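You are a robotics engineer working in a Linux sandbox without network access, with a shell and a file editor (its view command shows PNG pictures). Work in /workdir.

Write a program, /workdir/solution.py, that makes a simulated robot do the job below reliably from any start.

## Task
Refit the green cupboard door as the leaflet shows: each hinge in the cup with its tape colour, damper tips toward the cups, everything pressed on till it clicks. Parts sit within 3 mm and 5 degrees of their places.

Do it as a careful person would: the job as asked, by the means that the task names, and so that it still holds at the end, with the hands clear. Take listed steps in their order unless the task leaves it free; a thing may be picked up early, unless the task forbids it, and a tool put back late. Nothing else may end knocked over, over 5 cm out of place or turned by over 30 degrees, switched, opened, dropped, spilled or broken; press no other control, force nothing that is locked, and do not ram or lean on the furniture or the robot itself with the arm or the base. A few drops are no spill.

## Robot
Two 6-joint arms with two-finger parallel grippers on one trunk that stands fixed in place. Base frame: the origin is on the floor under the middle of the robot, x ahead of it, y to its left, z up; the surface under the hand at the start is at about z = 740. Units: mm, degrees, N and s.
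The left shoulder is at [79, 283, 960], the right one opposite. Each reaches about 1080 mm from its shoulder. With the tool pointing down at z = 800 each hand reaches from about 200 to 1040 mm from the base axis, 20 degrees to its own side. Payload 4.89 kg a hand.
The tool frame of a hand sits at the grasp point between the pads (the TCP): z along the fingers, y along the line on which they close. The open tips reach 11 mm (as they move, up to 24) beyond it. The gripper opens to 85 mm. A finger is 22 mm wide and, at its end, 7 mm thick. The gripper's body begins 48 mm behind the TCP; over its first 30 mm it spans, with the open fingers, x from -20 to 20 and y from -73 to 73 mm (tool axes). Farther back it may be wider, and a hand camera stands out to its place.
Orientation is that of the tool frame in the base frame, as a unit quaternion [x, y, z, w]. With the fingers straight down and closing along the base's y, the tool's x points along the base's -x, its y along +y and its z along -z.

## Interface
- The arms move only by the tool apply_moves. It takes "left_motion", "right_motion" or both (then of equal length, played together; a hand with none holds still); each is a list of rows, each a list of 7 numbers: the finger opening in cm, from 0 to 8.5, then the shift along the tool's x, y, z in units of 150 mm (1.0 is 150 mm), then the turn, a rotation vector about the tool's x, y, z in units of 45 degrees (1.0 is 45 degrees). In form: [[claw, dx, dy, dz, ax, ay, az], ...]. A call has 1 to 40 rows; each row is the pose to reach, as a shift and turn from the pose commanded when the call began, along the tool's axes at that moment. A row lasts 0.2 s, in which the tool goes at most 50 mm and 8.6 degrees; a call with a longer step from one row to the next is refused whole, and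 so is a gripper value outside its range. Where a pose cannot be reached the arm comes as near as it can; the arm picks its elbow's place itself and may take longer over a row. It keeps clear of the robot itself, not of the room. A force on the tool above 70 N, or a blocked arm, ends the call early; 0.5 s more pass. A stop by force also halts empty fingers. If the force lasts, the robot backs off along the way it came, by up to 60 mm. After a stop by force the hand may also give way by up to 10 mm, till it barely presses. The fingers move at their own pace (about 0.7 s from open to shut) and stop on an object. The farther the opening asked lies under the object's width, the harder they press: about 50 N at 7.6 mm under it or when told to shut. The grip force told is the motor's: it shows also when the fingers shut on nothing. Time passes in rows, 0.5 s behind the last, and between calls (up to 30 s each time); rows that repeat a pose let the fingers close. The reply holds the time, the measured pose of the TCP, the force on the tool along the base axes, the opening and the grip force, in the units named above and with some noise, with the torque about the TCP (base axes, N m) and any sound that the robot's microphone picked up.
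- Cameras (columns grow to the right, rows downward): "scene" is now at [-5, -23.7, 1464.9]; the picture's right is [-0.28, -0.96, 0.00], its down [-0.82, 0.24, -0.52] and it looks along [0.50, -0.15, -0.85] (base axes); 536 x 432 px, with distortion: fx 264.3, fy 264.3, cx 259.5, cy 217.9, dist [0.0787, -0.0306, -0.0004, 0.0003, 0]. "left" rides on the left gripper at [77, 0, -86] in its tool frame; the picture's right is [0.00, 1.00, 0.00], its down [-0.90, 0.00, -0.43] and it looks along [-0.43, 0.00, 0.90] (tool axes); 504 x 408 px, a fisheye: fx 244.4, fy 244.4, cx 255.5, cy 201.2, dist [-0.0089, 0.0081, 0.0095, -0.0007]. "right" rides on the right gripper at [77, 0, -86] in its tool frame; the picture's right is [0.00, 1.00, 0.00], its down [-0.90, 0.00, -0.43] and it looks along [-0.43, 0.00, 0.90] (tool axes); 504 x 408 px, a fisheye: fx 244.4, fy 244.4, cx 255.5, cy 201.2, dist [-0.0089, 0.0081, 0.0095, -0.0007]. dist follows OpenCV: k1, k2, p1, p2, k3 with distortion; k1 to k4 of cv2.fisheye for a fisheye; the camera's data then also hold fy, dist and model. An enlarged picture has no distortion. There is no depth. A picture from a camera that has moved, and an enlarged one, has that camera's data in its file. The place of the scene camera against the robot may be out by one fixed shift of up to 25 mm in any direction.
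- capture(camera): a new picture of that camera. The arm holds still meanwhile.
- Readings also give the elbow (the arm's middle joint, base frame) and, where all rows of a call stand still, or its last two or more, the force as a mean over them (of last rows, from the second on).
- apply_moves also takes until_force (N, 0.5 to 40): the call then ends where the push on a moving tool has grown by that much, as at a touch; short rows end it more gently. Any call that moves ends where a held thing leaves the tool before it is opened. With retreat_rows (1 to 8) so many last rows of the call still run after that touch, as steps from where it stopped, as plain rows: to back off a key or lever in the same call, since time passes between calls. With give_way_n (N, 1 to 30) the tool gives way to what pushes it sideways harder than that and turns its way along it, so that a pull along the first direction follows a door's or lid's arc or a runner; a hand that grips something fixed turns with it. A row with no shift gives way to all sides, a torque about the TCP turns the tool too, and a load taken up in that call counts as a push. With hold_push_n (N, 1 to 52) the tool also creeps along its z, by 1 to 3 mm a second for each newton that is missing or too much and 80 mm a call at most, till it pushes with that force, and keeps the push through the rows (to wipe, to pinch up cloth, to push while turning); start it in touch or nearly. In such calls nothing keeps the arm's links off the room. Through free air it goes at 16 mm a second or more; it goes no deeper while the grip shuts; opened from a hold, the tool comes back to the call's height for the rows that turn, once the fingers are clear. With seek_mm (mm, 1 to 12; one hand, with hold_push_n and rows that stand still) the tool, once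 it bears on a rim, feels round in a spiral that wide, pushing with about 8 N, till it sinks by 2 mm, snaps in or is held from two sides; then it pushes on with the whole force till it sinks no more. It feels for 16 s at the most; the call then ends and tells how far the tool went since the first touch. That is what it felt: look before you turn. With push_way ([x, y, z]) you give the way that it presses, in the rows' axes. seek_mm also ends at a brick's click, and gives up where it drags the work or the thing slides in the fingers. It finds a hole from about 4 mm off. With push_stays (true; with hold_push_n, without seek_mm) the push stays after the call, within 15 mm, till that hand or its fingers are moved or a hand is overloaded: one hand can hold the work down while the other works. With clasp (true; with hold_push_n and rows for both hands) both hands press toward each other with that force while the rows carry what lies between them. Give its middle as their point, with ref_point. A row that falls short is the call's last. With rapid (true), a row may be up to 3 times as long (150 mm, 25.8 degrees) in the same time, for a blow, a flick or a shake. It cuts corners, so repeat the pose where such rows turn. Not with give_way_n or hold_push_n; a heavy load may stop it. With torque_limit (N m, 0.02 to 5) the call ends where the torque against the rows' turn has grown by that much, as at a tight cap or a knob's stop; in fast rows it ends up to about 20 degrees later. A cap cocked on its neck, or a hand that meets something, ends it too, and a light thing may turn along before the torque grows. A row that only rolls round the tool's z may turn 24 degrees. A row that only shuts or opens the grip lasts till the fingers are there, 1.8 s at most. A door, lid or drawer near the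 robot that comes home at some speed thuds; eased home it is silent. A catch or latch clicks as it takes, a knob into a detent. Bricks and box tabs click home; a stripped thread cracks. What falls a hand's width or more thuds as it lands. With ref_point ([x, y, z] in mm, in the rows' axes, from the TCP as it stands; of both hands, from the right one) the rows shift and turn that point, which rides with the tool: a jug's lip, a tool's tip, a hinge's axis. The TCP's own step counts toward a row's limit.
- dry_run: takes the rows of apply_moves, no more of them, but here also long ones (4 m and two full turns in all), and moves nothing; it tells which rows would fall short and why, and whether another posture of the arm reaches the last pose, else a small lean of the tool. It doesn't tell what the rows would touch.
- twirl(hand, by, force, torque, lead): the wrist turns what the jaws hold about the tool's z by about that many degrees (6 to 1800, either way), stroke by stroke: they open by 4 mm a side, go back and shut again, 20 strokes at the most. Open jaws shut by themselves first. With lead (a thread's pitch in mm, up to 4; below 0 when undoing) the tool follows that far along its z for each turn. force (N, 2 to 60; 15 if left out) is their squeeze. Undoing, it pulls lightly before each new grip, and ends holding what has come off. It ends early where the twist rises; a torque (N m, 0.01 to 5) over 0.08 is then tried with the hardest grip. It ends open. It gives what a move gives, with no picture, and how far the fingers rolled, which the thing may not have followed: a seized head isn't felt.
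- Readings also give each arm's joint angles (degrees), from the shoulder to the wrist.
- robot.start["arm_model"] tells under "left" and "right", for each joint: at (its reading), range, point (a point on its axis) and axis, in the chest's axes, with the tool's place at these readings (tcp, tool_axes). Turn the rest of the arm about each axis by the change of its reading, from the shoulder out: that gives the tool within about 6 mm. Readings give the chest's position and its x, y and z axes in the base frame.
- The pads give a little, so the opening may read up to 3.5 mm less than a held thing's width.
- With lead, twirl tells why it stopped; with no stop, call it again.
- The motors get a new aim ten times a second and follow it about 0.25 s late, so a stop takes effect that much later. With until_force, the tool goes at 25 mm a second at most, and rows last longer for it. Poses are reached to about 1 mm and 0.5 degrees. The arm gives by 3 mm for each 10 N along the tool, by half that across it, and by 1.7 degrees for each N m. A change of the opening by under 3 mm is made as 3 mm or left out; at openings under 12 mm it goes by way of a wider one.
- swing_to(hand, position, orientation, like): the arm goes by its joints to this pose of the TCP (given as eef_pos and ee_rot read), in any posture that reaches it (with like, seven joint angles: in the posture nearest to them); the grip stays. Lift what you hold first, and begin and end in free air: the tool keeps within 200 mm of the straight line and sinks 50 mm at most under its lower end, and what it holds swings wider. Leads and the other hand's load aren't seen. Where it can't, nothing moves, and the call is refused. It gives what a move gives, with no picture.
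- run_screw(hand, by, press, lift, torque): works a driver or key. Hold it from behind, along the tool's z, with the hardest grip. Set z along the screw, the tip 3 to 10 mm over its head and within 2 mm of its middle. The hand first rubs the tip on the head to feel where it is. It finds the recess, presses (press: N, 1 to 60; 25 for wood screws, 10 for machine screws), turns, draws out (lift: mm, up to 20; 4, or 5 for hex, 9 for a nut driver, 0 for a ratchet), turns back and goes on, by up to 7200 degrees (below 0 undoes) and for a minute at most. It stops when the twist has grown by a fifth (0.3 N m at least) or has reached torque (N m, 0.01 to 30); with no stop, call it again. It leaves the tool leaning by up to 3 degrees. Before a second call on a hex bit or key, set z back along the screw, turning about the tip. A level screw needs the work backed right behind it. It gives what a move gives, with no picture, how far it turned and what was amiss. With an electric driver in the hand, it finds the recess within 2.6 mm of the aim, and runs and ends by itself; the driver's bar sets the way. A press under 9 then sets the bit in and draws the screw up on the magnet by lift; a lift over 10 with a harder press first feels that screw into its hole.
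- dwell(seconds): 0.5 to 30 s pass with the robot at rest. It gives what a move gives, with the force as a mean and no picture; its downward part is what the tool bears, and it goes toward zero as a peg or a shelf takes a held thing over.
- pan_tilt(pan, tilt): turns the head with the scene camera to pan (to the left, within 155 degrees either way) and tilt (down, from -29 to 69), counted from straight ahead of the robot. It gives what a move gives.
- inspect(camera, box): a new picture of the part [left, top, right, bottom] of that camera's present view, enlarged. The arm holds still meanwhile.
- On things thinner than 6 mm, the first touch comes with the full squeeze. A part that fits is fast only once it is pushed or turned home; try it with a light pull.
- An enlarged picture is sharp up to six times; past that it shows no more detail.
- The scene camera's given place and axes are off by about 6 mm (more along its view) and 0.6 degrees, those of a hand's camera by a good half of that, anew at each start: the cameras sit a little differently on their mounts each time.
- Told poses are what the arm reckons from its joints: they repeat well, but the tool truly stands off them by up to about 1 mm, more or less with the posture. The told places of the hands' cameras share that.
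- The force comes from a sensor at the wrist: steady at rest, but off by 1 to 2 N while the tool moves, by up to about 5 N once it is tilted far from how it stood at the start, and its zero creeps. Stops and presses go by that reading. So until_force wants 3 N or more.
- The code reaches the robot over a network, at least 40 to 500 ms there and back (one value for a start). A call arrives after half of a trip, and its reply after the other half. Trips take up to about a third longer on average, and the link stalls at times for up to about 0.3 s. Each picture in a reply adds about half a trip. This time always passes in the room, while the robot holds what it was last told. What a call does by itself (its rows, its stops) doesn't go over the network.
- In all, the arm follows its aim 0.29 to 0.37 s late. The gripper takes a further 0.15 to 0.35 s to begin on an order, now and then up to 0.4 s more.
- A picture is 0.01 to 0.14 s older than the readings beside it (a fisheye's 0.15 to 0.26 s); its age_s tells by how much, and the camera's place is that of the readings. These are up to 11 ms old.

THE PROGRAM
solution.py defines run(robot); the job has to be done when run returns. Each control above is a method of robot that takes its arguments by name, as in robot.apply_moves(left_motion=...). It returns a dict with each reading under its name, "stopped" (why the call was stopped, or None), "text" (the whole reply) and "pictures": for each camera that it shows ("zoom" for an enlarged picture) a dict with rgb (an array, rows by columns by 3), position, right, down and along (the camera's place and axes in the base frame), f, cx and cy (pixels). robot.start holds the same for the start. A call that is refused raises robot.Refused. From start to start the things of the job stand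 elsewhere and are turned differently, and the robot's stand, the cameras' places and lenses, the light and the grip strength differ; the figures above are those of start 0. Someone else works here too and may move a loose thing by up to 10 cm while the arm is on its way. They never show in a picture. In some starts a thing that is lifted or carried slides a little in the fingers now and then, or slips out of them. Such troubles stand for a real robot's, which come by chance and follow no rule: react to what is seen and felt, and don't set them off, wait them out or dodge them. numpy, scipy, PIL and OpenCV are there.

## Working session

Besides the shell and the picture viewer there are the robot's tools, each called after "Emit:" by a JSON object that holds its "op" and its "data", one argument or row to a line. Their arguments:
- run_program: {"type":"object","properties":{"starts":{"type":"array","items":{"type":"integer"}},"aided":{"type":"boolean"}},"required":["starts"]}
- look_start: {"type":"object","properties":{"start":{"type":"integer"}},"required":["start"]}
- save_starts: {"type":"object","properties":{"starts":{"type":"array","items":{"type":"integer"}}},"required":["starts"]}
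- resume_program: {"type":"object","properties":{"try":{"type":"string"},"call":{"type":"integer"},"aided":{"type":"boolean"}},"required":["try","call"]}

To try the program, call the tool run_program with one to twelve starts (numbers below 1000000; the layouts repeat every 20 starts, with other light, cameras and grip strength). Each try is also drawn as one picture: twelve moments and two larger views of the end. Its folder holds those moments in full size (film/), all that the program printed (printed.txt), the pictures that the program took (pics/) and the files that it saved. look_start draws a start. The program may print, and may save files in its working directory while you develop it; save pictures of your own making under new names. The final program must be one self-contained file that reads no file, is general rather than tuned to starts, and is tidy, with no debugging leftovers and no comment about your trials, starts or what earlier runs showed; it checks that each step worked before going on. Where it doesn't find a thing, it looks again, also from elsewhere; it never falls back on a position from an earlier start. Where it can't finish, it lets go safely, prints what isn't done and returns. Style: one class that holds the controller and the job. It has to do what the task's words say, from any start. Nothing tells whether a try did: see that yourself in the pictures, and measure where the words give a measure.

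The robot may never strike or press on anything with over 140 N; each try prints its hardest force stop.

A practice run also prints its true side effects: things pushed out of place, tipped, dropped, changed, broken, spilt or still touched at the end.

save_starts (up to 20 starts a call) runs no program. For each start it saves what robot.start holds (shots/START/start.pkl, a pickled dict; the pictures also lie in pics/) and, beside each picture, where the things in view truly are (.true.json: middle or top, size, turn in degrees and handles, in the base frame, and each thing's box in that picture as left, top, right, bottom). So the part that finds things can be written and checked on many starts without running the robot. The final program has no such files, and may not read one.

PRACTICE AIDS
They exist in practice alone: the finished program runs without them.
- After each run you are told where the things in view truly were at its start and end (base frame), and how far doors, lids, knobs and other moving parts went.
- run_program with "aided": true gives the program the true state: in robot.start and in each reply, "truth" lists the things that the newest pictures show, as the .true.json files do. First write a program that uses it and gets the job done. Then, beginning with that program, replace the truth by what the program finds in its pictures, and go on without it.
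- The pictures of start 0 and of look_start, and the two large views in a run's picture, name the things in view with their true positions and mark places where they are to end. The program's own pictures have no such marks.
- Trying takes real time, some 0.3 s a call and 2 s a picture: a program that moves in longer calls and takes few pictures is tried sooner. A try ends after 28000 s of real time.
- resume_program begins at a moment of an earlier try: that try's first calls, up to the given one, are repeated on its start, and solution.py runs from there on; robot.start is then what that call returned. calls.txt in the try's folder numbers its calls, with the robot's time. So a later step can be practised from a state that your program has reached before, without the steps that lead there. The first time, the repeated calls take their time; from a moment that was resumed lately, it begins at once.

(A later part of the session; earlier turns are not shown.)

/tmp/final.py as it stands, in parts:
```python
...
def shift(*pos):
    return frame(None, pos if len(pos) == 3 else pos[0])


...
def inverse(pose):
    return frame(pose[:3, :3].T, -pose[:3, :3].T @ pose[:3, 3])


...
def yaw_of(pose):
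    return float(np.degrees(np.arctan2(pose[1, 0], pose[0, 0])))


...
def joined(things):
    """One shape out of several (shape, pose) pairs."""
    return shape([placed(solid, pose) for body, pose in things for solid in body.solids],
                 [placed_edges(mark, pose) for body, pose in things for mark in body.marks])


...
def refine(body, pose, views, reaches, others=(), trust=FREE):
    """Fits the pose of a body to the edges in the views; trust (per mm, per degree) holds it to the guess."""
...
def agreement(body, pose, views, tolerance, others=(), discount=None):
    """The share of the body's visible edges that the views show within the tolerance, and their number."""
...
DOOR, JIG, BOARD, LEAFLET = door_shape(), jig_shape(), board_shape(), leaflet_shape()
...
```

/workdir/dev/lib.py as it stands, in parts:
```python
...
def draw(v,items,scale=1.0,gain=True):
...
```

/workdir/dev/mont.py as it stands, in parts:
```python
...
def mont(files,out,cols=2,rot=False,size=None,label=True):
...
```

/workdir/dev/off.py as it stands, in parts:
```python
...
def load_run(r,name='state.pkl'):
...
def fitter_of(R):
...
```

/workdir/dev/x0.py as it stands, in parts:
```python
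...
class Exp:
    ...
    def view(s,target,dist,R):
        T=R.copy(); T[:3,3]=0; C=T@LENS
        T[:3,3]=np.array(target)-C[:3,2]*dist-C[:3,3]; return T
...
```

Emit:
{"op": "run_program", "data": {
  "starts": [70,71,73,74,75,76,78,80,84,72],
  "aided": true
}}

```text
start 70: the program ran to its end; ended at 1265 s after 621 calls; force stops 0; side effects: none; picture: runs/035_start70/film.png
truly, at the start (base frame, mm): blue taped hinge middle [607.0, 175.0, 766.0], turned 128.0 degrees; yellow taped hinge middle [753.0, -366.0, 751.0], turned -152.0 degrees; flange cover middle [653.0, 35.0, 745.0], turned 34.0 degrees; flange cover middle [516.0, -424.0, 755.0], turned 7.0 degrees; hinge damper middle [359.0, 236.0, 752.0], turned -158.0 degrees; hinge damper middle [439.0, -567.0, 752.0], turned 152.0 degrees; arm cover middle [420.0, 243.0, 747.0], turned 86.0 degrees; arm cover middle [655.0, -524.0, 747.0], turned -39.0 degrees; door buffer middle [323.0, 99.0, 747.0], turned 12.0 degrees; door buffer middle [453.0, -340.0, 747.0], turned 136.0 degrees; leaflet middle [825.0, -55.0, 873.0], turned -95.0 degrees; green cupboard door middle [475.0, -130.0, 761.0], turned -90.0 degrees; fittings board middle [505.0, -415.0, 752.0], turned -90.0 degrees; fittings board middle [505.0, 155.0, 752.0], turned -90.0 degrees
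truly, at the end (base frame, mm): blue taped hinge middle [608.0, -26.0, 776.0], turned -90.0 degrees; yellow taped hinge middle [609.0, -236.0, 776.0], turned -90.0 degrees; flange cover middle [553.0, -26.0, 777.0], turned 90.0 degrees; flange cover middle [553.0, -236.0, 777.0], turned 90.0 degrees; hinge damper middle [592.0, -26.0, 793.0], turned -90.0 degrees; hinge damper middle [592.0, -236.0, 793.0], turned -90.0 degrees; arm cover middle [629.0, -26.0, 788.0], turned -90.0 degrees; arm cover middle [629.0, -236.0, 788.0], turned -90.0 degrees; door buffer middle [388.0, 19.0, 773.0], turned 123.0 degrees
The door is refitted.

start 71: the program ran to its end; ended at 1228 s after 630 calls; force stops 0; side effects: none; picture: runs/035_start71/film.png
truly, at the start (base frame, mm): blue taped hinge middle [576.0, 146.0, 753.0], turned 38.0 degrees; yellow taped hinge middle [531.0, -435.0, 761.0], turned 108.0 degrees; flange cover middle [262.0, -35.0, 745.0], turned -96.0 degrees; flange cover middle [407.0, -569.0, 745.0], turned -170.0 degrees; hinge damper middle [392.0, 61.0, 762.0], turned -134.0 degrees; hinge damper middle [287.0, -427.0, 752.0], turned -153.0 degrees; arm cover middle [387.0, 209.0, 747.0], turned 68.0 degrees; arm cover middle [499.0, -584.0, 747.0], turned 133.0 degrees; door buffer middle [314.0, 195.0, 747.0], turned 131.0 degrees; door buffer middle [285.0, -216.0, 747.0], turned 119.0 degrees; leaflet middle [772.0, -199.0, 873.0], turned -104.0 degrees; green cupboard door middle [425.0, -180.0, 761.0], turned -90.0 degrees
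truly, at the end (base frame, mm): blue taped hinge middle [556.0, -74.0, 776.0], turned -90.0 degrees; yellow taped hinge middle [557.0, -285.0, 776.0], turned -90.0 degrees; flange cover middle [501.0, -75.0, 777.0], turned 90.0 degrees; flange cover middle [501.0, -285.0, 777.0], turned 90.0 degrees; hinge damper middle [540.0, -74.0, 793.0], turned -89.0 degrees; hinge damper middle [540.0, -285.0, 793.0], turned -90.0 degrees; arm cover middle [578.0, -74.0, 788.0], turned -90.0 degrees; arm cover middle [578.0, -285.0, 788.0], turned -90.0 degrees; door buffer middle [337.0, -29.0, 773.0], turned 53.0 degrees; door buffer middle [336.0, -329.0, 773.0], turned -109.0 degrees
The door is refitted.

start 73: the program ran to its end; ended at 1245 s after 636 calls; force stops 0; side effects: none; picture: runs/035_start73/film.png
truly, at the start (base frame, mm): blue taped hinge middle [585.0, 155.0, 766.0], turned -90.0 degrees; yellow taped hinge middle [634.0, -499.0, 751.0], turned 126.0 degrees; flange cover middle [676.0, 45.0, 745.0], turned 151.0 degrees; flange cover middle [479.0, -461.0, 755.0], turned 165.0 degrees; hinge damper middle [523.0, 228.0, 752.0], turned 30.0 degrees; hinge damper middle [338.0, -410.0, 756.0], turned -150.0 degrees; arm cover middle [620.0, 242.0, 747.0], turned 153.0 degrees; arm cover middle [413.0, -532.0, 747.0], turned 92.0 degrees; door buffer middle [378.0, 262.0, 747.0], turned 7.0 degrees; door buffer middle [533.0, -335.0, 747.0], turned 167.0 degrees; leaflet middle [848.0, -140.0, 873.0], turned -85.0 degrees; green cupboard door middle [475.0, -130.0, 761.0], turned -90.0 degrees; fittings board middle [505.0, 155.0, 752.0], turned -90.0 degrees; fittings board middle [505.0, -415.0, 752.0], turned -90.0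 degrees
truly, at the end (base frame, mm): blue taped hinge middle [607.0, -26.0, 776.0], turned -90.0 degrees; yellow taped hinge middle [608.0, -236.0, 776.0], turned -90.0 degrees; flange cover middle [552.0, -26.0, 777.0], turned 90.0 degrees; flange cover middle [552.0, -236.0, 777.0], turned -90.0 degrees; hinge damper middle [591.0, -26.0, 793.0], turned -90.0 degrees; hinge damper middle [591.0, -236.0, 793.0], turned -90.0 degrees; arm cover middle [629.0, -25.0, 788.0], turned -89.0 degrees; arm cover middle [628.0, -236.0, 788.0], turned 90.0 degrees; door buffer middle [387.0, 19.0, 773.0], turned 61.0 degrees
The door is refitted.

start 74: the program ran to its end; ended at 1464 s after 711 calls; force stops 0; side effects: none; picture: runs/035_start74/film.png
truly, at the start (base frame, mm): blue taped hinge middle [534.0, 138.0, 766.0], turned -13.0 degrees; yellow taped hinge middle [438.0, -543.0, 751.0], turned 14.0 degrees; flange cover middle [358.0, 183.0, 754.0], turned 110.0 degrees; flange cover middle [572.0, -266.0, 745.0], turned -117.0 degrees; hinge damper middle [243.0, 228.0, 752.0], turned -26.0 degrees; hinge damper middle [378.0, -341.0, 752.0], turned -91.0 degrees; arm cover middle [227.0, -89.0, 747.0], turned 96.0 degrees; arm cover middle [213.0, -285.0, 747.0], turned -18.0 degrees; door buffer middle [216.0, 180.0, 747.0], turned -171.0 degrees; door buffer middle [225.0, -181.0, 747.0], turned -113.0 degrees; leaflet middle [769.0, -52.0, 873.0], turned -89.0 degrees; green cupboard door middle [375.0, -130.0, 761.0], turned -90.0 degrees; fittings board middle [412.0, 134.0, 752.0], turned -89.0 degrees
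truly, at the end (base frame, mm): blue taped hinge middle [506.0, -26.0, 776.0], turned -90.0 degrees; yellow taped hinge middle [507.0, -236.0, 776.0], turned -90.0 degrees; flange cover middle [451.0, -26.0, 777.0], turned 90.0 degrees; flange cover middle [451.0, -236.0, 777.0], turned -88.0 degrees; hinge damper middle [490.0, -26.0, 793.0], turned -90.0 degrees; hinge damper middle [490.0, -236.0, 793.0], turned -89.0 degrees; arm cover middle [528.0, -25.0, 788.0], turned -89.0 degrees; arm cover middle [528.0, -236.0, 788.0], turned -89.0 degrees; door buffer middle [286.0, 19.0, 773.0], turned 56.0 degrees; door buffer middle [286.0, -281.0, 773.0], turned -75.0 degrees
Setback: the right hand did not get there (stopped in row 9 (right hand): the held thing left the tool; the commanded pose is now the measured one).
Setback: the damper no longer lies where it was seen.
The door is refitted.

start 75: the program ran to its end; ended at 1632 s after 682 calls; force stops 0; side effects: none; picture: runs/035_start75/film.png
truly, at the start (base frame, mm): blue taped hinge middle [556.0, 49.0, 751.0], turned 26.0 degrees; yellow taped hinge middle [504.0, -450.0, 756.0], turned 155.0 degrees; flange cover middle [407.0, 279.0, 751.0], turned -126.0 degrees; flange cover middle [229.0, -270.0, 745.0], turned -74.0 degrees; hinge damper middle [593.0, 247.0, 752.0], turned 41.0 degrees; hinge damper middle [336.0, -466.0, 752.0], turned -153.0 degrees; arm cover middle [396.0, 140.0, 751.0], turned 104.0 degrees; arm cover middle [313.0, -295.0, 751.0], turned 124.0 degrees; door buffer middle [238.0, 9.0, 747.0], turned 106.0 degrees; door buffer middle [215.0, -135.0, 747.0], turned -90.0 degrees; leaflet middle [771.0, -109.0, 873.0], turned -92.0 degrees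; green cupboard door middle [375.0, -80.0, 761.0], turned -90.0 degrees; fittings board middle [405.0, 205.0, 752.0], turned -90.0 degrees; fittings board middle [435.0, -351.0, 752.0], turned -89.0 degrees
truly, at the end (base frame, mm): blue taped hinge middle [507.0, 25.0, 776.0], turned -90.0 degrees; yellow taped hinge middle [508.0, -185.0, 776.0], turned -89.0 degrees; flange cover middle [452.0, 25.0, 777.0], turned -90.0 degrees; flange cover middle [452.0, -186.0, 777.0], turned 91.0 degrees; hinge damper middle [490.0, 25.0, 793.0], turned -91.0 degrees; hinge damper middle [491.0, -185.0, 793.0], turned -90.0 degrees; arm cover middle [528.0, 25.0, 788.0], turned -89.0 degrees; arm cover middle [529.0, -185.0, 788.0], turned -89.0 degrees; door buffer middle [286.0, 69.0, 773.0], turned 70.0 degrees; door buffer middle [288.0, -231.0, 773.0], turned -56.0 degrees
Setback: the left hand did not get there (stopped in row 13 (left hand): the held thing left the tool; the commanded pose is now the measured one).
The door is refitted.

start 76: the program ran to its end; ended at 1218 s after 644 calls; force stops 0; side effects: none; picture: runs/035_start76/film.png
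truly, at the start (base frame, mm): blue taped hinge middle [687.0, 191.0, 763.0], turned 76.0 degrees; yellow taped hinge middle [602.0, -456.0, 755.0], turned -3.0 degrees; flange cover middle [681.0, 81.0, 745.0], turned 89.0 degrees; flange cover middle [377.0, -118.0, 745.0], turned 111.0 degrees; hinge damper middle [568.0, 289.0, 759.0], turned -31.0 degrees; hinge damper middle [530.0, -314.0, 752.0], turned -87.0 degrees; arm cover middle [545.0, 203.0, 757.0], turned -110.0 degrees; arm cover middle [602.0, -352.0, 751.0], turned 47.0 degrees; door buffer middle [410.0, 243.0, 747.0], turned -129.0 degrees; door buffer middle [405.0, -287.0, 747.0], turned 138.0 degrees; green cupboard door middle [525.0, -80.0, 761.0], turned -90.0 degrees; fittings board middle [598.0, 217.0, 752.0], turned -92.0 degrees; leaflet middle [884.0, -104.0, 873.0], turned -102.0 degrees
truly, at the end (base frame, mm): blue taped hinge middle [657.0, 24.0, 776.0], turned -90.0 degrees; yellow taped hinge middle [658.0, -185.0, 776.0], turned -90.0 degrees; flange cover middle [602.0, 25.0, 777.0], turned 90.0 degrees; flange cover middle [602.0, -186.0, 777.0], turned 91.0 degrees; hinge damper middle [641.0, 24.0, 793.0], turned -90.0 degrees; hinge damper middle [641.0, -185.0, 793.0], turned -89.0 degrees; arm cover middle [678.0, 24.0, 788.0], turned -91.0 degrees; arm cover middle [679.0, -185.0, 788.0], turned 90.0 degrees; door buffer middle [437.0, 69.0, 773.0], turned 44.0 degrees; door buffer middle [437.0, -231.0, 773.0], turned -90.0 degrees
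Setback: the flange cover did not click home.
The door is refitted.

start 78: the program ran to its end; ended at 1178 s after 591 calls; force stops 0; side effects: none; picture: runs/035_start78/film.png
truly, at the start (base frame, mm): blue taped hinge middle [672.0, 260.0, 758.0], turned 37.0 degrees; yellow taped hinge middle [698.0, -440.0, 751.0], turned 111.0 degrees; flange cover middle [560.0, 290.0, 745.0], turned 34.0 degrees; flange cover middle [546.0, -473.0, 745.0], turned 2.0 degrees; hinge damper middle [460.0, 281.0, 752.0], turned 54.0 degrees; hinge damper middle [362.0, -199.0, 752.0], turned 42.0 degrees; arm cover middle [563.0, 140.0, 751.0], turned 27.0 degrees; arm cover middle [449.0, -291.0, 747.0], turned 167.0 degrees; door buffer middle [385.0, -143.0, 747.0], turned 87.0 degrees; door buffer middle [473.0, -469.0, 747.0], turned 94.0 degrees; green cupboard door middle [525.0, -80.0, 761.0], turned -90.0 degrees; fittings board middle [555.0, 205.0, 752.0], turned -90.0 degrees; leaflet middle [899.0, -62.0, 873.0], turned -98.0 degrees; fittings board middle [555.0, -365.0, 752.0], turned -90.0 degrees
truly, at the end (base frame, mm): blue taped hinge middle [658.0, 25.0, 776.0], turned -90.0 degrees; yellow taped hinge middle [659.0, -185.0, 776.0], turned -90.0 degrees; flange cover middle [603.0, 25.0, 777.0], turned 91.0 degrees; flange cover middle [603.0, -185.0, 777.0], turned 90.0 degrees; hinge damper middle [642.0, 25.0, 793.0], turned -90.0 degrees; hinge damper middle [642.0, -185.0, 793.0], turned -90.0 degrees; arm cover middle [679.0, 25.0, 788.0], turned -91.0 degrees; arm cover middle [679.0, -185.0, 788.0], turned -91.0 degrees; door buffer middle [438.0, 70.0, 773.0], turned 134.0 degrees
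The door is refitted.

start 80: the program ran to its end; ended at 1297 s after 648 calls; force stops 0; side effects: none; picture: runs/035_start80/film.png
truly, at the start (base frame, mm): blue taped hinge middle [561.0, 137.0, 766.0], turned -86.0 degrees; yellow taped hinge middle [291.0, -402.0, 754.0], turned -3.0 degrees; flange cover middle [471.0, 246.0, 745.0], turned 135.0 degrees; flange cover middle [540.0, -490.0, 751.0], turned -143.0 degrees; hinge damper middle [312.0, 212.0, 756.0], turned -137.0 degrees; hinge damper middle [320.0, -555.0, 752.0], turned -171.0 degrees; arm cover middle [405.0, 159.0, 757.0], turned 137.0 degrees; arm cover middle [380.0, -359.0, 751.0], turned 115.0 degrees; door buffer middle [273.0, -169.0, 747.0], turned 25.0 degrees; door buffer middle [618.0, -219.0, 747.0], turned -24.0 degrees; green cupboard door middle [425.0, -130.0, 761.0], turned -90.0 degrees; leaflet middle [778.0, -215.0, 873.0], turned -90.0 degrees; fittings board middle [444.0, 150.0, 752.0], turned -88.0 degrees
truly, at the end (base frame, mm): blue taped hinge middle [558.0, -25.0, 776.0], turned -90.0 degrees; yellow taped hinge middle [559.0, -235.0, 776.0], turned -89.0 degrees; flange cover middle [503.0, -26.0, 777.0], turned -90.0 degrees; flange cover middle [503.0, -236.0, 777.0], turned -89.0 degrees; hinge damper middle [542.0, -25.0, 793.0], turned -90.0 degrees; hinge damper middle [542.0, -235.0, 793.0], turned -89.0 degrees; arm cover middle [579.0, -25.0, 788.0], turned -89.0 degrees; arm cover middle [579.0, -235.0, 788.0], turned 92.0 degrees; door buffer middle [338.0, -280.0, 773.0], turned -45.0 degrees; door buffer middle [338.0, 20.0, 773.0], turned 120.0 degrees
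The door is refitted.

start 84: the program ran to its end; ended at 1752 s after 872 calls; force stops 0; side effects: none; picture: runs/035_start84/film.png
truly, at the start (base frame, mm): blue taped hinge middle [542.0, 52.0, 761.0], turned 88.0 degrees; yellow taped hinge middle [449.0, -580.0, 758.0], turned 176.0 degrees; flange cover middle [281.0, 68.0, 745.0], turned 115.0 degrees; flange cover middle [309.0, -461.0, 754.0], turned -96.0 degrees; hinge damper middle [431.0, 68.0, 762.0], turned 164.0 degrees; hinge damper middle [265.0, -336.0, 752.0], turned -17.0 degrees; arm cover middle [499.0, 167.0, 751.0], turned 50.0 degrees; arm cover middle [259.0, -500.0, 755.0], turned 64.0 degrees; door buffer middle [270.0, -79.0, 747.0], turned 109.0 degrees; door buffer middle [293.0, -400.0, 747.0], turned -160.0 degrees; leaflet middle [789.0, -218.0, 873.0], turned -96.0 degrees; green cupboard door middle [425.0, -180.0, 761.0], turned -90.0 degrees; fittings board middle [455.0, 105.0, 752.0], turned -90.0 degrees
truly, at the end (base frame, mm): blue taped hinge middle [557.0, -74.0, 776.0], turned -90.0 degrees; yellow taped hinge middle [559.0, -284.0, 776.0], turned -90.0 degrees; flange cover middle [502.0, -74.0, 777.0], turned 89.0 degrees; flange cover middle [503.0, -284.0, 777.0], turned -90.0 degrees; hinge damper middle [541.0, -74.0, 793.0], turned -89.0 degrees; hinge damper middle [541.0, -284.0, 793.0], turned -90.0 degrees; arm cover middle [579.0, -73.0, 788.0], turned 91.0 degrees; arm cover middle [579.0, -284.0, 788.0], turned 90.0 degrees; door buffer middle [337.0, -29.0, 773.0], turned 53.0 degrees; door buffer middle [338.0, -329.0, 773.0], turned -87.0 degrees
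Setback: there is no room for the finger tips.
Setback: the left hand did not get there (stopped in row 6 (left hand): the held thing left the tool; the commanded pose is now the measured one).
The door is refitted.

start 72: the program ran to its end; ended at 1264 s after 648 calls; force stops 0; side effects: none; picture: runs/035_start72/film.png
truly, at the start (base frame, mm): blue taped hinge middle [589.0, 20.0, 759.0], turned -18.0 degrees; yellow taped hinge middle [609.0, -674.0, 755.0], turned 41.0 degrees; flange cover middle [732.0, 79.0, 745.0], turned -179.0 degrees; flange cover middle [365.0, -603.0, 745.0], turned 115.0 degrees; hinge damper middle [383.0, 70.0, 752.0], turned -13.0 degrees; hinge damper middle [702.0, -468.0, 752.0], turned -167.0 degrees; arm cover middle [380.0, -78.0, 747.0], turned -27.0 degrees; arm cover middle [439.0, -556.0, 753.0], turned 90.0 degrees; door buffer middle [388.0, -134.0, 747.0], turned 50.0 degrees; door buffer middle [430.0, -677.0, 747.0], turned 103.0 degrees; green cupboard door middle [525.0, -280.0, 761.0], turned -90.0 degrees; fittings board middle [573.0, -7.0, 752.0], turned -91.0 degrees
truly, at the end (base frame, mm): blue taped hinge middle [658.0, -175.0, 776.0], turned -90.0 degrees; yellow taped hinge middle [659.0, -386.0, 776.0], turned -90.0 degrees; flange cover middle [603.0, -175.0, 777.0], turned 89.0 degrees; flange cover middle [603.0, -385.0, 777.0], turned 90.0 degrees; hinge damper middle [642.0, -175.0, 793.0], turned -90.0 degrees; hinge damper middle [642.0, -386.0, 793.0], turned -90.0 degrees; arm cover middle [679.0, -175.0, 788.0], turned -90.0 degrees; arm cover middle [679.0, -386.0, 788.0], turned 90.0 degrees; door buffer middle [438.0, -130.0, 773.0], turned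 123.0 degrees; door buffer middle [438.0, -430.0, 773.0], turned -116.0 degrees
Setback: the flange cover no longer lies where it was seen.
Setback: the left hand did not get there (stopped in row 15 (left hand): the held thing left the tool; the commanded pose is now the measured one).
The door is refitted.
```

```bash
cd /workdir; dev/sum 035; for s in 70 73 78; do grep '> offset' runs/035_start$s/log.txt | tail -3 | cut -c1-90; done; grep -B14 'no room for the finger' runs/035_start84/log.txt | cut -c1-170; grep -B22 'did not click' runs/035_start76/log.txt | grep '>' | cut -c1-120
```

```text
035_start70 dry 0 seek 0 searches 1 staged ['buffer -1'] aside ['flange cover up0'] maxcost 2.65
035_start71 dry 0 seek 0 searches 1 staged ['damper -1', 'damper -1', 'buffer -1'] aside [] maxcost 9.08
035_start72 dry 0 seek 0 searches 1 staged [] aside ['damper up0'] maxcost 3.76
      TROUBLE the flange cover no longer lies where it was seen [1525s]
      TROUBLE the left hand did not get there (stopped in row 15 (left hand): the held thing left the tool; the comm
035_start73 dry 0 seek 0 searches 1 staged ['damper -1', 'buffer -1'] aside ['flange cover up0'] maxcost 2.91
035_start74 dry 0 seek 0 searches 1 staged ['damper -1'] aside ['flange cover up0'] maxcost 2.23
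      TROUBLE the right hand did not get there (stopped in row 9 (right hand): the held thing left the tool; the com
      TROUBLE the damper no longer lies where it was seen [2286s]
035_start75 dry 0 seek 0 searches 1 staged ['arm cover 1', 'arm cover -1', 'buffer 1'] aside [] maxcost 3.04
      TROUBLE the left hand did not get there (stopped in row 13 (left hand): the held thing left the tool; the comm
035_start76 dry 0 seek 1 searches 1 staged [] aside ['flange cover up0'] maxcost 1.8
      TROUBLE the flange cover did not click home [1649s]
035_start78 dry 0 seek 1 searches 1 staged ['damper 1'] aside [] maxcost 2.04
035_start80 dry 0 seek 0 searches 1 staged ['hinge -1', 'arm cover -1'] aside ['buffer up90'] maxcost 2.83
035_start84 dry 0 seek 2 searches 3 staged ['arm cover -1'] aside [] maxcost 3.4
      TROUBLE there is no room for the finger tips [1194s]
      TROUBLE the left hand did not get there (stopped in row 6 (left hand): the held thing left the tool; the comma
  > offset 0.83 [-0.13 -0.07  0.18] [ 0.16 -0.26 -0.06] [3018s]
  > offset 0.84 [ 0.33 -0.8   0.55] [-0.44 -0.52  0.12] [3197s]
  > offset 0.87 [-0.14  0.06  0.12] [-0.1  -0.2   2.67] [3356s]
  > offset 0.81 [-0.21 -0.07  0.18] [-0.04 -0.03  6.94] [3063s]
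  > offset 0.82 [0.18 0.3  1.75] [-0.19 -0.11  0.1 ] [3255s]
  > offset 0.82 [-0.09  0.03  0.19] [-0.24 -0.42 -0.51] [3351s]
  > offset 0.81 [-0.15 -0.08  0.13] [ 0.02 -0.24  0.2 ] [2923s]
  > offset 0.83 [ 0.75 -0.59  0.48] [-0.47 -0.53  0.01] [3094s]
  > offset 0.83 [-0.07  0.07  0.11] [ 0.23 -0.23 -0.56] [3263s]
#249 t485 apply r rows5 w10  [539.1 -75.4 818.6] F [-0.4  0.7 -0.4] gap 18.0 45.2  
#250 t486 apply r rows3 w10  [539.1 -75.2 817.7] F [-0.4  0.7  0. ] gap 18.0 45.1  
  > over [-0.03 -0.18 14.02] [1155s]
#251 t489 apply r rows18 w10 {'until_force': 7} [538.  -74.6 811.4] F [-1.6  0.7  0.3] gap 18.0 45.2 stopped in row 9 (right hand): TOUCH 
  > touch [-0.88  0.42  7.52] 1 [1166s]
#252 t492 apply r rows7 w10 {'hold_push_n': 12, 'seek_mm': 4} [538.1 -74.5 803. ] F [-0.9 -0.4  3.1] gap 18.0 45.1 stopped in row 7 (right hand): it sank and bears again,
  > seek [-1.16  0.67 -0.57] 1 [1178s]
#253 t494 apply r rows6 w26  [538.2 -74.5 803.1] F [-0.3  0.2  0.4] gap 26.6 0.1  
#254 t497 apply r rows9 w26  [538.8 -74.7 840.4] F [-0.7 -0.1 -0.2] gap 26.6 0.1  
#255 zoom [557.34 -74.68 775.83] 89
#256 zoom [557.34 -74.68 775.83] 85
  > door 0.75 [0.46 0.04 0.  ] -0.09 [1193s]
  > door 0.70 [ 0.51  0.07 -0.  ] -0.05 [1193s]
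  > offset 0.65 [-1.59  0.56  0.69] [0.07 2.71 0.11] [1194s]
  > TROUBLE there is no room for the finger tips [1194s]
  > door 0.73 [ 0.8  -0.59 -0.  ] -0.01 [1551s]
  > offset 0.77 [-2.88 -0.63 -0.79] [0.05 0.31 0.17] [1552s]
  > tips touch [ 0.37  0.1  -0.71] -0.71 [1573s]
  > tips push 25 -1.21 3 [1584s]
  > tips push 51 -1.11 3 [1599s]
  > door 0.73 [ 1.03 -0.59  0.01] 0.00 [1648s]
  > door 0.76 [ 0.4  -0.56  0.05] 0.04 [1648s]
  > door 0.74 [ 0.66 -0.67  0.  ] 0.03 [1648s]
  > offset 0.78 [-3.93 -0.68 -0.99] [-0.11  1.64  0.05] [1649s]
  > TROUBLE the flange cover did not click home [1649s]
```

```bash
cd /workdir; grep '>' runs/035_start84/log.txt | grep -A400 'no room for the finger' | grep -v 'hint\|outline\|> door' | head -24 | cut -c1-150; echo ...; grep '>' runs/035_start84/log.txt | grep -B4 -A16 'did not get there' | grep -v 'hint\|outline\|> door' | cut -c1-150; echo; grep '>' runs/035_start76/log.txt | grep -B18 'did not click' | head -9 | cut -c1-150
```

```text
  > TROUBLE there is no room for the finger tips [1194s]
  > examine right [555.91 -74.04 751.41] None [1229s]
  > examine right [557.67 -74.16 775.97] None [1294s]
  > examine right [512.91 -93.04 751.41] None [1325s]
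  > examine right [600.91 -65.04 751.41] None [1357s]
  > examine right [628.91 -57.04 751.41] None [1389s]
  > examine right [556.91 -85.04 751.41] None [1424s]
  > STATE 320 [1424s]
  > examine left [557.23 -74.15 775.72] None [1610s]
  > examine left [518.2  -75.58 751.41] (flange cover 0.53 7.19 [501.67 -75.11 766.24] 153.03) [1650s]
  > examine left [501.67 -75.11 766.24] (arm cover 0.32 -6.06 [522.38 -78.82 782.64] 90.00) [1692s]
  > examine right [ 738.2  -531.58  751.41] None [1757s]
  > examine left [722.2   72.42 751.41] None [1815s]
  > examine right [ 570.2  -427.58  751.41] None [1871s]
  > examine left [557.3  -74.04 775.79] (hinge 0.55 63.29 [557.51 -74.22 776.  ] 1.94) [2061s]
  > plan hinge 1 True up0 cost 0.04 l w18 open30 tilt 2/0 tip [26.  0.  8.] [2061s]
  > confirm hinge 0.66 374.50 [-0.09 -0.25  0.14] 0.09 [2082s]
  > held 0.70 [ 0.75 -1.1  -2.1   0.01 -2.27 -0.02] [2117s]
  > over [ 0.58 -0.27 13.07] [2134s]
  > touch [-0.07 -0.54  0.12] 1 [2150s]
  > offset 0.67 [-0.26 -0.    0.22] [0.5  0.9  0.14] [2168s]
  > tips touch [-0.19  0.14  0.48] 0.70 [2188s]
  > tips push 25 -0.20 1 [2198s]
  > tips push 51 -1.60 2 [2209s]
...
  > offset 0.85 [ 0.07  0.01 -0.16] [-0.16  0.35  0.32] [3594s]
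  > STATE 711 [3594s]
  > plan arm cover 1 True up0 cost 0.85 l w25 open37 tilt 25/0 tip [-0.   0.   6.5] [3594s]
  > confirm arm cover 0.95 86.50 [-0.09 -0.26  0.14] 0.01 [3632s]
  > TROUBLE the left hand did not get there (stopped in row 6 (left hand): the held thing left the tool; the commanded pose is now the measured one) [
  > examine left [514.35 114.13 761.4 ] None [3713s]
  > examine left [482.23 122.12 756.04] (arm cover 0.84 42.88 [482.3  122.05 756.44] 0.00) [3775s]
  > STATE 751 [3775s]
  > plan arm cover 1 True up0 cost 0.00 l w25 open37 tilt 0/0 tip [-0.   0.   2.5] [3775s]
  > confirm arm cover 0.94 86.50 [-0.07  0.13 -0.06] 0.02 [3787s]
  > held 0.84 [-0.07 -0.4  -0.31  0.    0.13 -0.01] [3824s]
  > over [ 0.11  0.8  11.82] [3841s]
  > touch [0.16 0.26 1.62] 7 [3854s]
  > offset 0.95 [-0.89  0.11  2.08] [-0.01  0.12 -0.17] [3871s]
  > tips touch [-0.08 -0.06 -1.05] 1.03 [3891s]
  > tips push 25 -0.07 7 [3900s]

  > touch [-0.13  0.4  -0.75] 3 [1463s]
  > door 0.60 [ 0.35 -0.15 -0.01] 0.01 [1472s]
  > door 0.56 [ 0.33 -0.01 -0.01] 0.02 [1473s]
  > offset 0.76 [-2.52  0.32 -1.61] [-0.57 -0.37 -0.36] [1473s]
  > tips touch [-0.38 -0.02 -0.31] -0.31 [1485s]
  > tips push 25 -0.71 3 [1492s]
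  > tips push 51 -0.81 3 [1498s]
  > door 0.74 [ 0.26 -0.74  0.02] 0.04 [1550s]
  > door 0.77 [ 0.24 -0.61  0.05] 0.03 [1551s]
```

```bash
cd /workdir; grep '>' runs/035_start76/log.txt | grep -B27 -A16 'did not click' | grep -v '> door\|tips' | cut -c1-150; grep -h 'calibrated' runs/035_start76/log.txt | cut -c1-120; echo; for d in runs/035*; do awk '/> plan /{k=$3; h=$0; sub(/.*cost [0-9.]+ /,"",h); sub(/ tip.*/,"",h); f=1} /> held/{held=$0; sub(/.*held/,"",held); sub(/\[[0-9]+s\]/,"",held)} /> touch/{t=$0; sub(/.*touch/,"",t); sub(/\].*/,"]",t)} /> offset/{ if(f&&k=="flange"){o=$0; sub(/.*offset/,"",o); sub(/\].*/,"]",o); print h,"|",held,"|",t,"|",o}; f=0}' $d/log.txt; done
```

```text
  > offset 0.63 [ 0.14  0.21 -0.72] [ 0.14 -0.17 -0.02] [1382s]
  > STATE 321 [1382s]
  > plan flange cover -1 True up0 cost 0.14 l w70 open82 tilt 0/0 tip [-0.   0.   3.5] [1382s]
  > confirm flange cover 0.73 111.50 [ 0.01 -0.03 -0.01] 0.02 [1392s]
  > held 0.84 [ 0.86  0.89 -1.05  0.   -4.03  0.  ] [1431s]
  > held 0.88 [ 0.12  0.42 -0.27  0.02  1.23 -0.03] [1442s]
  > over [ 0.53 -0.17 13.55] [1453s]
  > touch [-0.13  0.4  -0.75] 3 [1463s]
  > offset 0.76 [-2.52  0.32 -1.61] [-0.57 -0.37 -0.36] [1473s]
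  > offset 0.77 [-2.88 -0.63 -0.79] [0.05 0.31 0.17] [1552s]
  > offset 0.78 [-3.93 -0.68 -0.99] [-0.11  1.64  0.05] [1649s]
  > TROUBLE the flange cover did not click home [1649s]
  > examine right [ 597.97 -185.56  776.05] (flange cover 0.71 40.57 [ 598.44 -186.13  776.2 ] 0.00) [1682s]
  > STATE 389 [1682s]
  > plan flange cover -1 True up0 cost 0.06 r w70 open82 tilt 0/0 tip [-0.   0.   3.5] [1682s]
  > confirm flange cover 0.89 111.50 [ 0.32 -0.07  0.19] 0.02 [1692s]
  > held 0.87 [-0.23  0.42 -0.25  0.02 -0.43 -0.02] [1720s]
  > over [-0.22 -0.13 14.7 ] [1736s]
  > touch [1.18 0.61 1.1 ] 3 [1749s]
  > offset 0.89 [ 0.22  0.04 -0.04] [ 0.1  -1.64  0.26] [1765s]
  > calibrated left 6 [-3.25  0.43 -3.38 -0.26  0.11 -0.04] [524.88 -79.77 771.01] 0.03 [1. 1. 1.] [113s]
  > calibrated right 6 [-2.8   1.8  -4.71  0.06 -0.15  0.1 ] [525.02 -80.48 770.91] -0.05 [0.97 1.   1.03] [203s]

r w70 open82 tilt 0/0 |  0.78 [-0.2   1.03 -0.28 -0.02  1.21 -0.02]  |  [0.12 1.1  0.87] |  0.78 [ 0.28 -0.21  1.17]
r w70 open82 tilt 0/0 |  0.81 [ 0.38  0.61 -0.15  0.03 -1.   -0.03]  |  [-0.14  0.16  0.94] |  0.78 [ 0.35 -0.31  0.68]
r w70 open82 tilt 0/0 |  0.86 [-0.12  0.74 -0.46  0.04 -0.69 -0.05]  |  [0.06 0.44 1.33] |  0.84 [ 0.47 -0.51  0.09]
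r w70 open82 tilt 0/0 |  0.86 [-0.94 -0.99 -0.92  0.01 -1.07 -0.03]  |  [ 0.25 -0.15  0.92] |  0.86 [ 0.73 -0.11  0.01]
r w70 open82 tilt 0/0 |  0.88 [ 0.23  1.03 -0.49 -0.03 -1.08  0.05]  |  [0.1  1.   1.42] |  0.88 [-0.71 -0.24  1.88]
l w70 open82 tilt 0/0 |  0.81 [-0.22 -0.06 -0.49  0.02  0.62  0.02]  |  [0.14 0.34 0.86] |  0.82 [0.25 0.   0.6 ]
r w70 open82 tilt 0/1 |  0.86 [-0.44  0.14 -0.66 -0.04  0.65 -0.05]  |  [0.58 0.4  1.62] |  0.87 [0.61 0.28 0.31]
r w70 open82 tilt 0/1 |  0.84 [ 0.06  0.6  -0.18  0.02 -1.04 -0.01]  |  [0.33 0.29 0.43] |  0.82 [-0.55 -0.14  1.71]
l w70 open82 tilt 5/0 |  0.80 [ 0.07  0.49 -0.28 -0.04 -0.19 -0.05]  |  [-0.14  0.21 -0.13] |  0.83 [ 0.01  0.04 -0.52]
r w70 open82 tilt 0/0 |  0.79 [ 0.2   0.86 -0.26  0.05 -0.87 -0.06]  |  [ 0.05 -0.37  1.46] |  0.80 [-0.52  0.21  1.96]
l w70 open82 tilt 0/0 |  0.79 [-0.27  0.36 -3.26 -0.02  0.91 -0.02]  |  [0.01 0.31 1.02] |  0.85 [ 0.03 -0.22  0.82]
l w70 open82 tilt 0/0 |  0.83 [ 0.3   0.36 -0.04  0.01  0.19 -0.  ]  |  [-0.38  0.22  1.54] |  0.85 [ 0.77 -0.59  0.22]
l w70 open82 tilt 0/0 |  0.77 [-0.51 -0.33  0.16 -0.04  1.67 -0.05]  |  [ 0.05 -0.56  0.93] |  0.69 [0.02 0.21 0.4 ]
l w70 open82 tilt 0/0 |  0.88 [ 0.12  0.42 -0.27  0.02  1.23 -0.03]  |  [-0.13  0.4  -0.75] |  0.76 [-2.52  0.32 -1.61]
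r w70 open82 tilt 0/0 |  0.87 [-0.23  0.42 -0.25  0.02 -0.43 -0.02]  |  [1.18 0.61 1.1 ] |  0.89 [ 0.22  0.04 -0.04]
l w70 open77 tilt 0/0 |  0.83 [ 0.4   0.85 -0.7   0.03  1.16  0.04]  |  [0.18 0.18 0.72] |  0.82 [ 0.5  -0.12  0.72]
r w70 open82 tilt 0/0 |  0.86 [-0.14 -0.66 -0.45  0.01 -0.76 -0.01]  |  [0.21 0.64 0.55] |  0.90 [0.21 0.17 0.07]
l w70 open82 tilt 0/0 |  0.85 [ 0.84 -0.26 -0.03 -0.02  1.3  -0.02]  |  [ 0.19 -0.27  1.63] |  0.82 [-0.15 -0.23  0.58]
r w70 open82 tilt 8/0 |  0.89 [ 0.18 -0.45 -0.13  0.02 -1.56 -0.02]  |  [ 0.71 -0.28  0.79] |  0.89 [ 0.71 -0.19 -0.16]
l w70 open82 tilt 0/0 |  0.77 [-0.16 -1.21 -0.63  0.02  0.41 -0.04]  |  [-0.3  -0.04  2.5 ] |  0.75 [ 0.94  0.65 -0.2 ]
r w70 open82 tilt 12/10 |  0.77 [ 0.13 -0.95 -0.02 -0.03 -0.89  0.05]  |  [ 0.08 -0.38  1.04] |  0.65 [ 0.76  0.4  -0.95]
```

```bash
cd /workdir; awk '/^#322 /,/^#345 /' runs/035_start76/log.txt | grep -v '> door' | cut -c1-140 | head -32; grep -A8 '0.89 \[ 0.22  0.04' runs/035_start76/log.txt | cut -c1-140
```

```text
  > offset 0.89 [ 0.22  0.04 -0.04] [ 0.1  -1.64  0.26] [1765s]
#410 t732 apply r rows5 w4  [ 602.  -185.6  822.9] F [ 0.6 -0.5  0.2] gap 4.9 0.0  
#411 t734 apply r rows5 w4  [ 601.8 -185.5  814.5] F [ 0.6 -0.8  0.4] gap 4.9 0.0  
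#412 t736 apply r rows14 w4 {'until_force': 4} [ 601.8 -185.7  807.2] F [ 0.9 -0.7 -0.1] gap 0.0 11.1 stopped in row 10 (right hand): TOUCH 
  > tips touch [-0.13 -0.1   0.59] 0.59 [1784s]
#413 t739 apply r rows7 w4 {'hold_push_n': 25} [ 601.9 -185.8  805.9] F [-5.2 -2.5 24.7] gap 0.0 47.9  heard: snap
  > tips push 25 -0.71 4 [1794s]
#414 t741 apply r rows7 w4 {'hold_push_n': 51} [ 601.9 -185.8  805.7] F [-11.4  -4.4  50.5] gap 0.0 47.7  
  > tips push 51 -0.91 4 [1805s]
```

```bash
cd /workdir; grep -A36 'STATE 321' runs/035_start76/log.txt | grep -v '> door' | cut -c1-150 | sed -n 9,34p
```

```text
#329 t595 apply l rows4 w62  [ 376.6 -118.   770. ] F [-0.2  0.8  0.1] gap 70.0 45.6  
#331 t601 apply l rows25 w62  [ 602.  -186.1  812.6] F [-0.2  1.1 -0.3] gap 70.0 45.7  
#332 zoom [ 601.83 -186.01  797.74] 47
  > held 0.84 [ 0.86  0.89 -1.05  0.   -4.03  0.  ] [1431s]
#333 zoom [ 601.7  -184.9   771.72] 85
#335 t604 apply l rows5 w62  [ 599.9 -185.5  814.2] F [-0.3  1.1  0.3] gap 70.0 45.5  
#336 zoom [ 599.05 -184.74  798.28] 47
  > held 0.88 [ 0.12  0.42 -0.27  0.02  1.23 -0.03] [1442s]
#337 zoom [ 599.52 -185.04  771.72] 85
#338 t607 apply l rows5 w62  [ 600.3 -186.7  808.5] F [ 0.1  0.4 -0.4] gap 70.0 45.3  
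#339 t608 apply l rows3 w62  [ 600.5 -186.3  806.8] F [-0.3  0.3  0.1] gap 70.0 45.6  
  > over [ 0.53 -0.17 13.55] [1453s]
#340 t612 apply l rows18 w62 {'until_force': 7} [ 600.1 -185.6  792.5] F [ 0.1 -0.1  1.1] gap 70.0 44.9 stopped in row 17 (left hand): TOUCH 
  > touch [-0.13  0.4  -0.75] 3 [1463s]
#341 t614 apply l rows6 w78  [ 600.1 -185.6  792.5] F [-0.7  0.3  0.6] gap 78.8 0.1  
#342 t617 apply l rows9 w78  [ 601.7 -185.6  830.1] F [-0.7  0.4 -0.4] gap 78.8 0.0  
#343 zoom [ 601.74 -184.89  777.04] 60
#344 zoom [ 601.74 -184.89  777.04] 85
  > offset 0.76 [-2.52  0.32 -1.61] [-0.57 -0.37 -0.36] [1473s]
#346 t620 apply l rows5 w4  [ 603.  -184.9  822.7] F [-0.1  1.2  0.4] gap 3.2 0.1  
#347 t622 apply l rows5 w4  [ 601.2 -184.6  815.1] F [-0.3  0.1  0.1] gap 3.2 0.0  
#348 t625 apply l rows15 w4 {'until_force': 4} [ 601.4 -184.9  806.4] F [-0.5  0.6  0.6] gap 2.9 0.1 stopped in row 12 (left hand): TOUCH 
  > tips touch [-0.38 -0.02 -0.31] -0.31 [1485s]
#349 t627 apply l rows7 w4 {'hold_push_n': 25} [ 601.9 -184.5  806. ] F [-5.2  7.1 25. ] gap 0.0 6.6  
  > tips push 25 -0.71 3 [1492s]
```

```bash
cd /workdir; grep -A30 'STATE 321' runs/035_start76/log.txt | grep '> door'; dev/o <<'EOF'
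R=load_run('035_start76'); e=fitter_of(load_run('035_start76','state321.pkl'))
part=[p for p in e.parts if p.body is FLANGE_COVER and not p.side][0]
part.pose=shift(602.5,-185.3,797.0)@shift(-part.body.centre)
vs=[R.view(332),R.view(333)]
fixed=[(DOOR,np.eye(4))]+[(p.body,inverse(e.door)@p.pose) for p in e.parts if p.side]
body,screens=joined(fixed),[(part.body,part.pose),(JIG,e.jig)]
ims=[];seen=[]
for x in (-2.8,-1.4,0,1.4):
    for y in (-1.4,0):
        q=refine(body,shift(x,y,0)@e.door,vs,(1.5,0.8,0.5),screens,(0.2,0.2,3,100,100,5))
        print(x,y,np.array(agreement(body,q,vs,0.35,screens)),(q-e.door)[:3,3],round(yaw_of(q),2))
        if (x,y) in ((-2.8,0),(0,0)): ims+=[draw(v,[(body,q)],1.4) for v in vs]
print([(p.body.name,p.side,(inverse(e.door)@p.pose)[:3,3]) for p in e.parts if p.side])
mont(ims,'/tmp/m.png',2)
EOF
```

```text
  > door 0.60 [-2.21 -0.16  0.01] 0.05 [1433s]
  > door 0.61 [-1.84  0.11  0.01] 0.04 [1444s]
  > door 0.60 [ 0.35 -0.15 -0.01] 0.01 [1472s]
  > door 0.56 [ 0.33 -0.01 -0.01] 0.02 [1473s]
-2.8 -1.4 [  0.52 258.  ] [-2.11 -1.09 -0.01] 0.01
-2.8 0 [  0.59 258.  ] [-2.24 -0.19  0.01] 0.06
-1.4 -1.4 [  0.52 258.  ] [-2.11 -1.12 -0.01] 0.01
-1.4 0 [  0.59 258.  ] [-2.22 -0.18  0.  ] 0.05
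0 -1.4 [  0.52 253.  ] [ 0.31 -1.07  0.02] 0.0
0 0 [  0.58 254.  ] [ 0.21 -0.11  0.03] 0.04
1.4 -1.4 [  0.52 253.  ] [ 0.34 -1.06  0.01] -0.0
1.4 0 [  0.58 254.  ] [ 0.24 -0.09  0.03] 0.03
[('hinge', 1, array([ 87.02, 105.19,   1.17])), ('hinge', -1, array([  87.17, -105.1 ,    1.03])), ('flange cover', 1, array([ 76.76, 105.43,   0.1 ]))]
```

View /tmp/m.png

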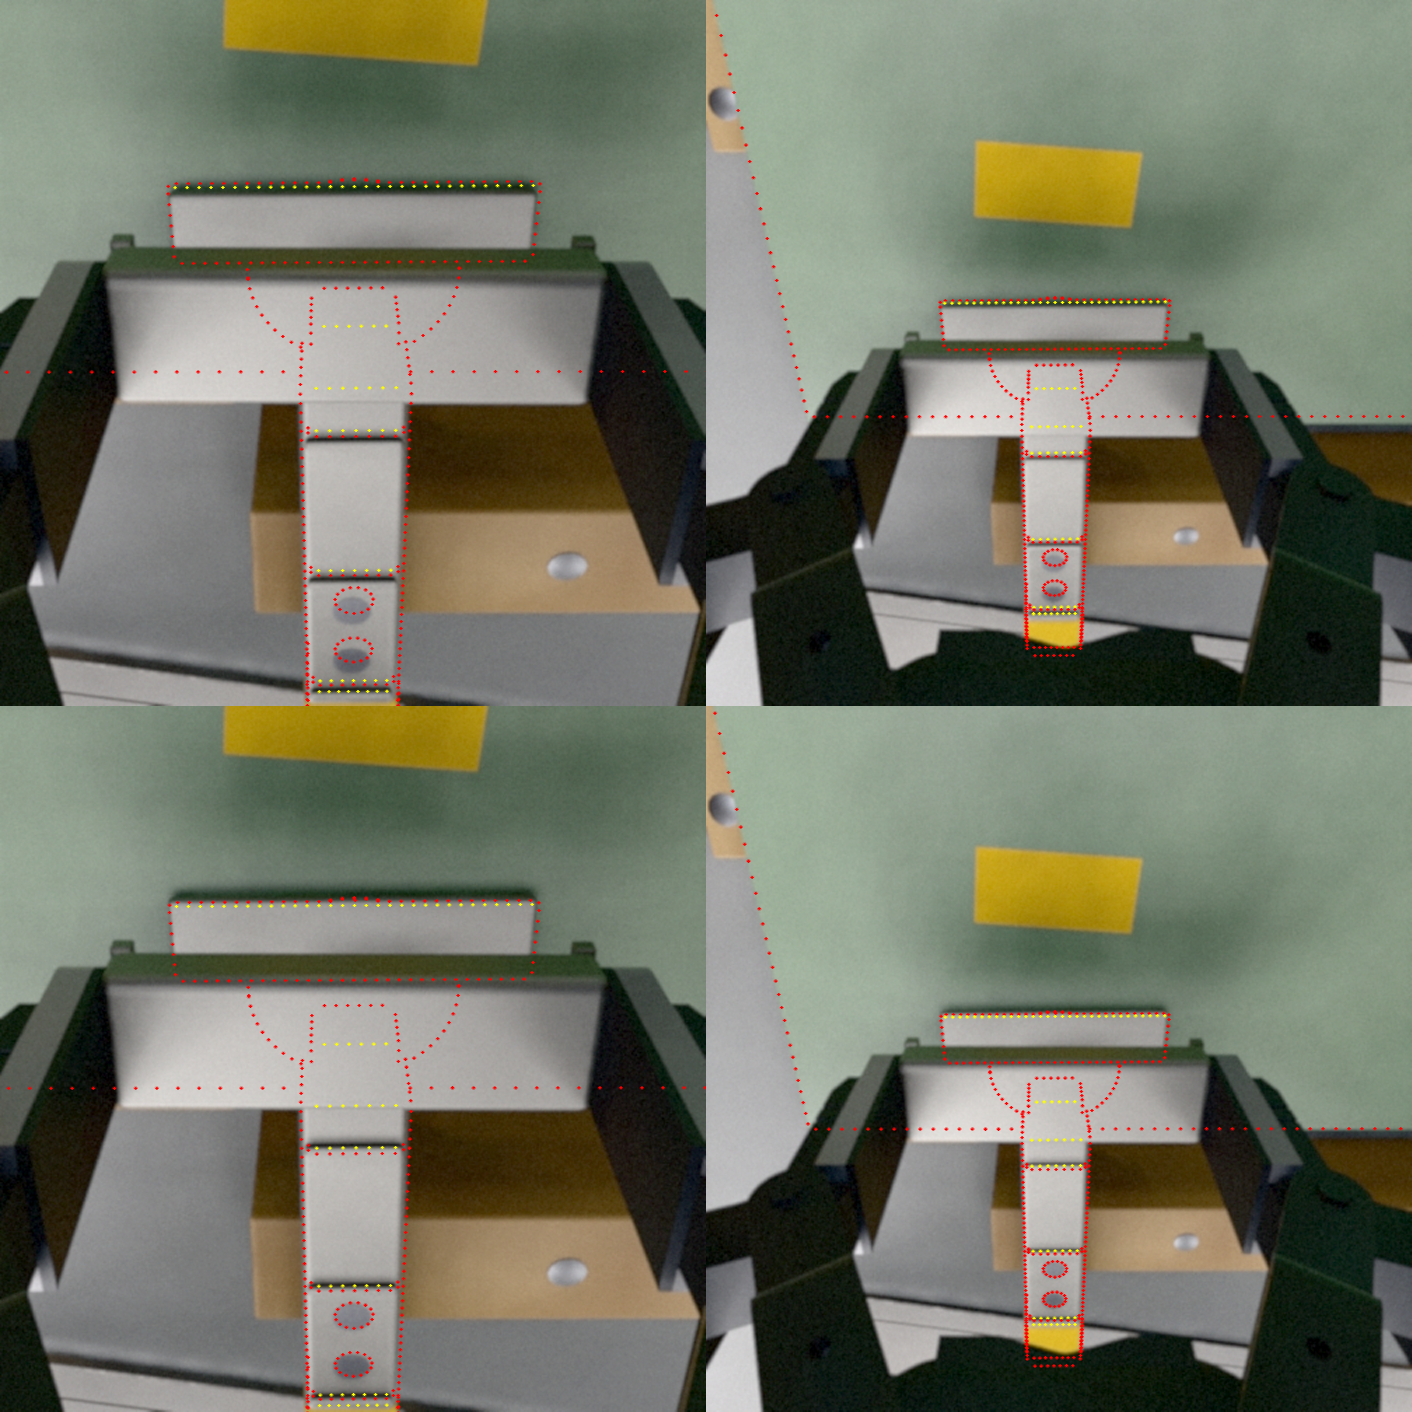

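```bash
cd /workdir; python3 - <<'E'
import re,glob,numpy as np
tot=0
for d in sorted(glob.glob('runs/035*')+glob.glob('runs/023*')):
    rows=[];kind=''
    for l in open(d+'/log.txt'):
        if '> plan' in l: kind=l.split()[2]
        m=re.search(r'> door ([\d.]+) \[(.*?)\]',l)
        if m: rows.append((kind,float(m.group(1)),*map(float,m.group(2).split()[:2])))
    a=np.array([r[2:] for r in rows]); tot+=len(a); out=[]
    for i in range(len(a)):
        p=np.median(a[max(0,i-3):i],0) if i else np.zeros(2); n=np.median(a[i+1:i+5],0) if i+1<len(a) else p
        if min(np.abs(a[i]-p).max(),np.abs(a[i]-n).max())>1.2: out.append((i,)+rows[i])
    print(d[5:],a.min(0),a.max(0),out)
print(tot)
E
```

```text
023_start41 [-0.79  0.02] [1.21 1.69] []
023_start42 [-0.78 -0.82] [1.12 0.36] []
023_start45 [-1.88 -1.52] [1.15 0.6 ] [(37, 'arm', 0.84, 1.15, -0.17), (49, 'buffer', 0.95, -1.88, -1.52)]
023_start46 [-0.77 -1.86] [1.62 0.36] []
023_start47 [-0.94 -1.84] [1.05 1.6 ] [(3, 'hinge', 0.56, 0.68, 1.52)]
023_start48 [-0.74 -0.24] [0.97 1.45] []
023_start49 [-1.28 -0.49] [0.87 1.5 ] []
023_start52 [-1.17 -0.5 ] [1.32 1.22] [(16, 'flange', 0.6, -1.17, 0.32)]
023_start57 [-0.92 -0.84] [1.72 1.51] []
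023_start59 [-1.06 -0.1 ] [1.34 1.6 ] []
035_start70 [-0.7  -1.18] [1.19 0.62] []
035_start71 [-1.21 -1.19] [0.29 1.04] []
035_start72 [-1.22 -1.94] [1.27 0.61] [(16, 'flange', 0.64, -1.22, -0.07)]
035_start73 [-1.87 -1.56] [0.97 1.5 ] [(3, 'hinge', 0.76, 0.2, 1.5)]
035_start74 [-1.44 -1.2 ] [0.88 0.92] []
035_start75 [-0.95 -1.53] [1.42 0.64] []
035_start76 [-2.21 -2.13] [1.57 0.49] [(18, 'flange', 0.6, -2.21, -0.16), (19, 'flange', 0.61, -1.84, 0.11), (28, 'flange', 0.66, -2.11, -0.61)]
035_start78 [-0.83 -1.02] [1.39 1.07] []
035_start80 [-0.35 -1.3 ] [1.2  0.84] []
035_start84 [-1.44 -1.17] [1.27 1.46] [(52, 'buffer', 0.95, -1.44, -1.17), (53, 'buffer', 0.94, -1.44, -1.08)]
1219
```

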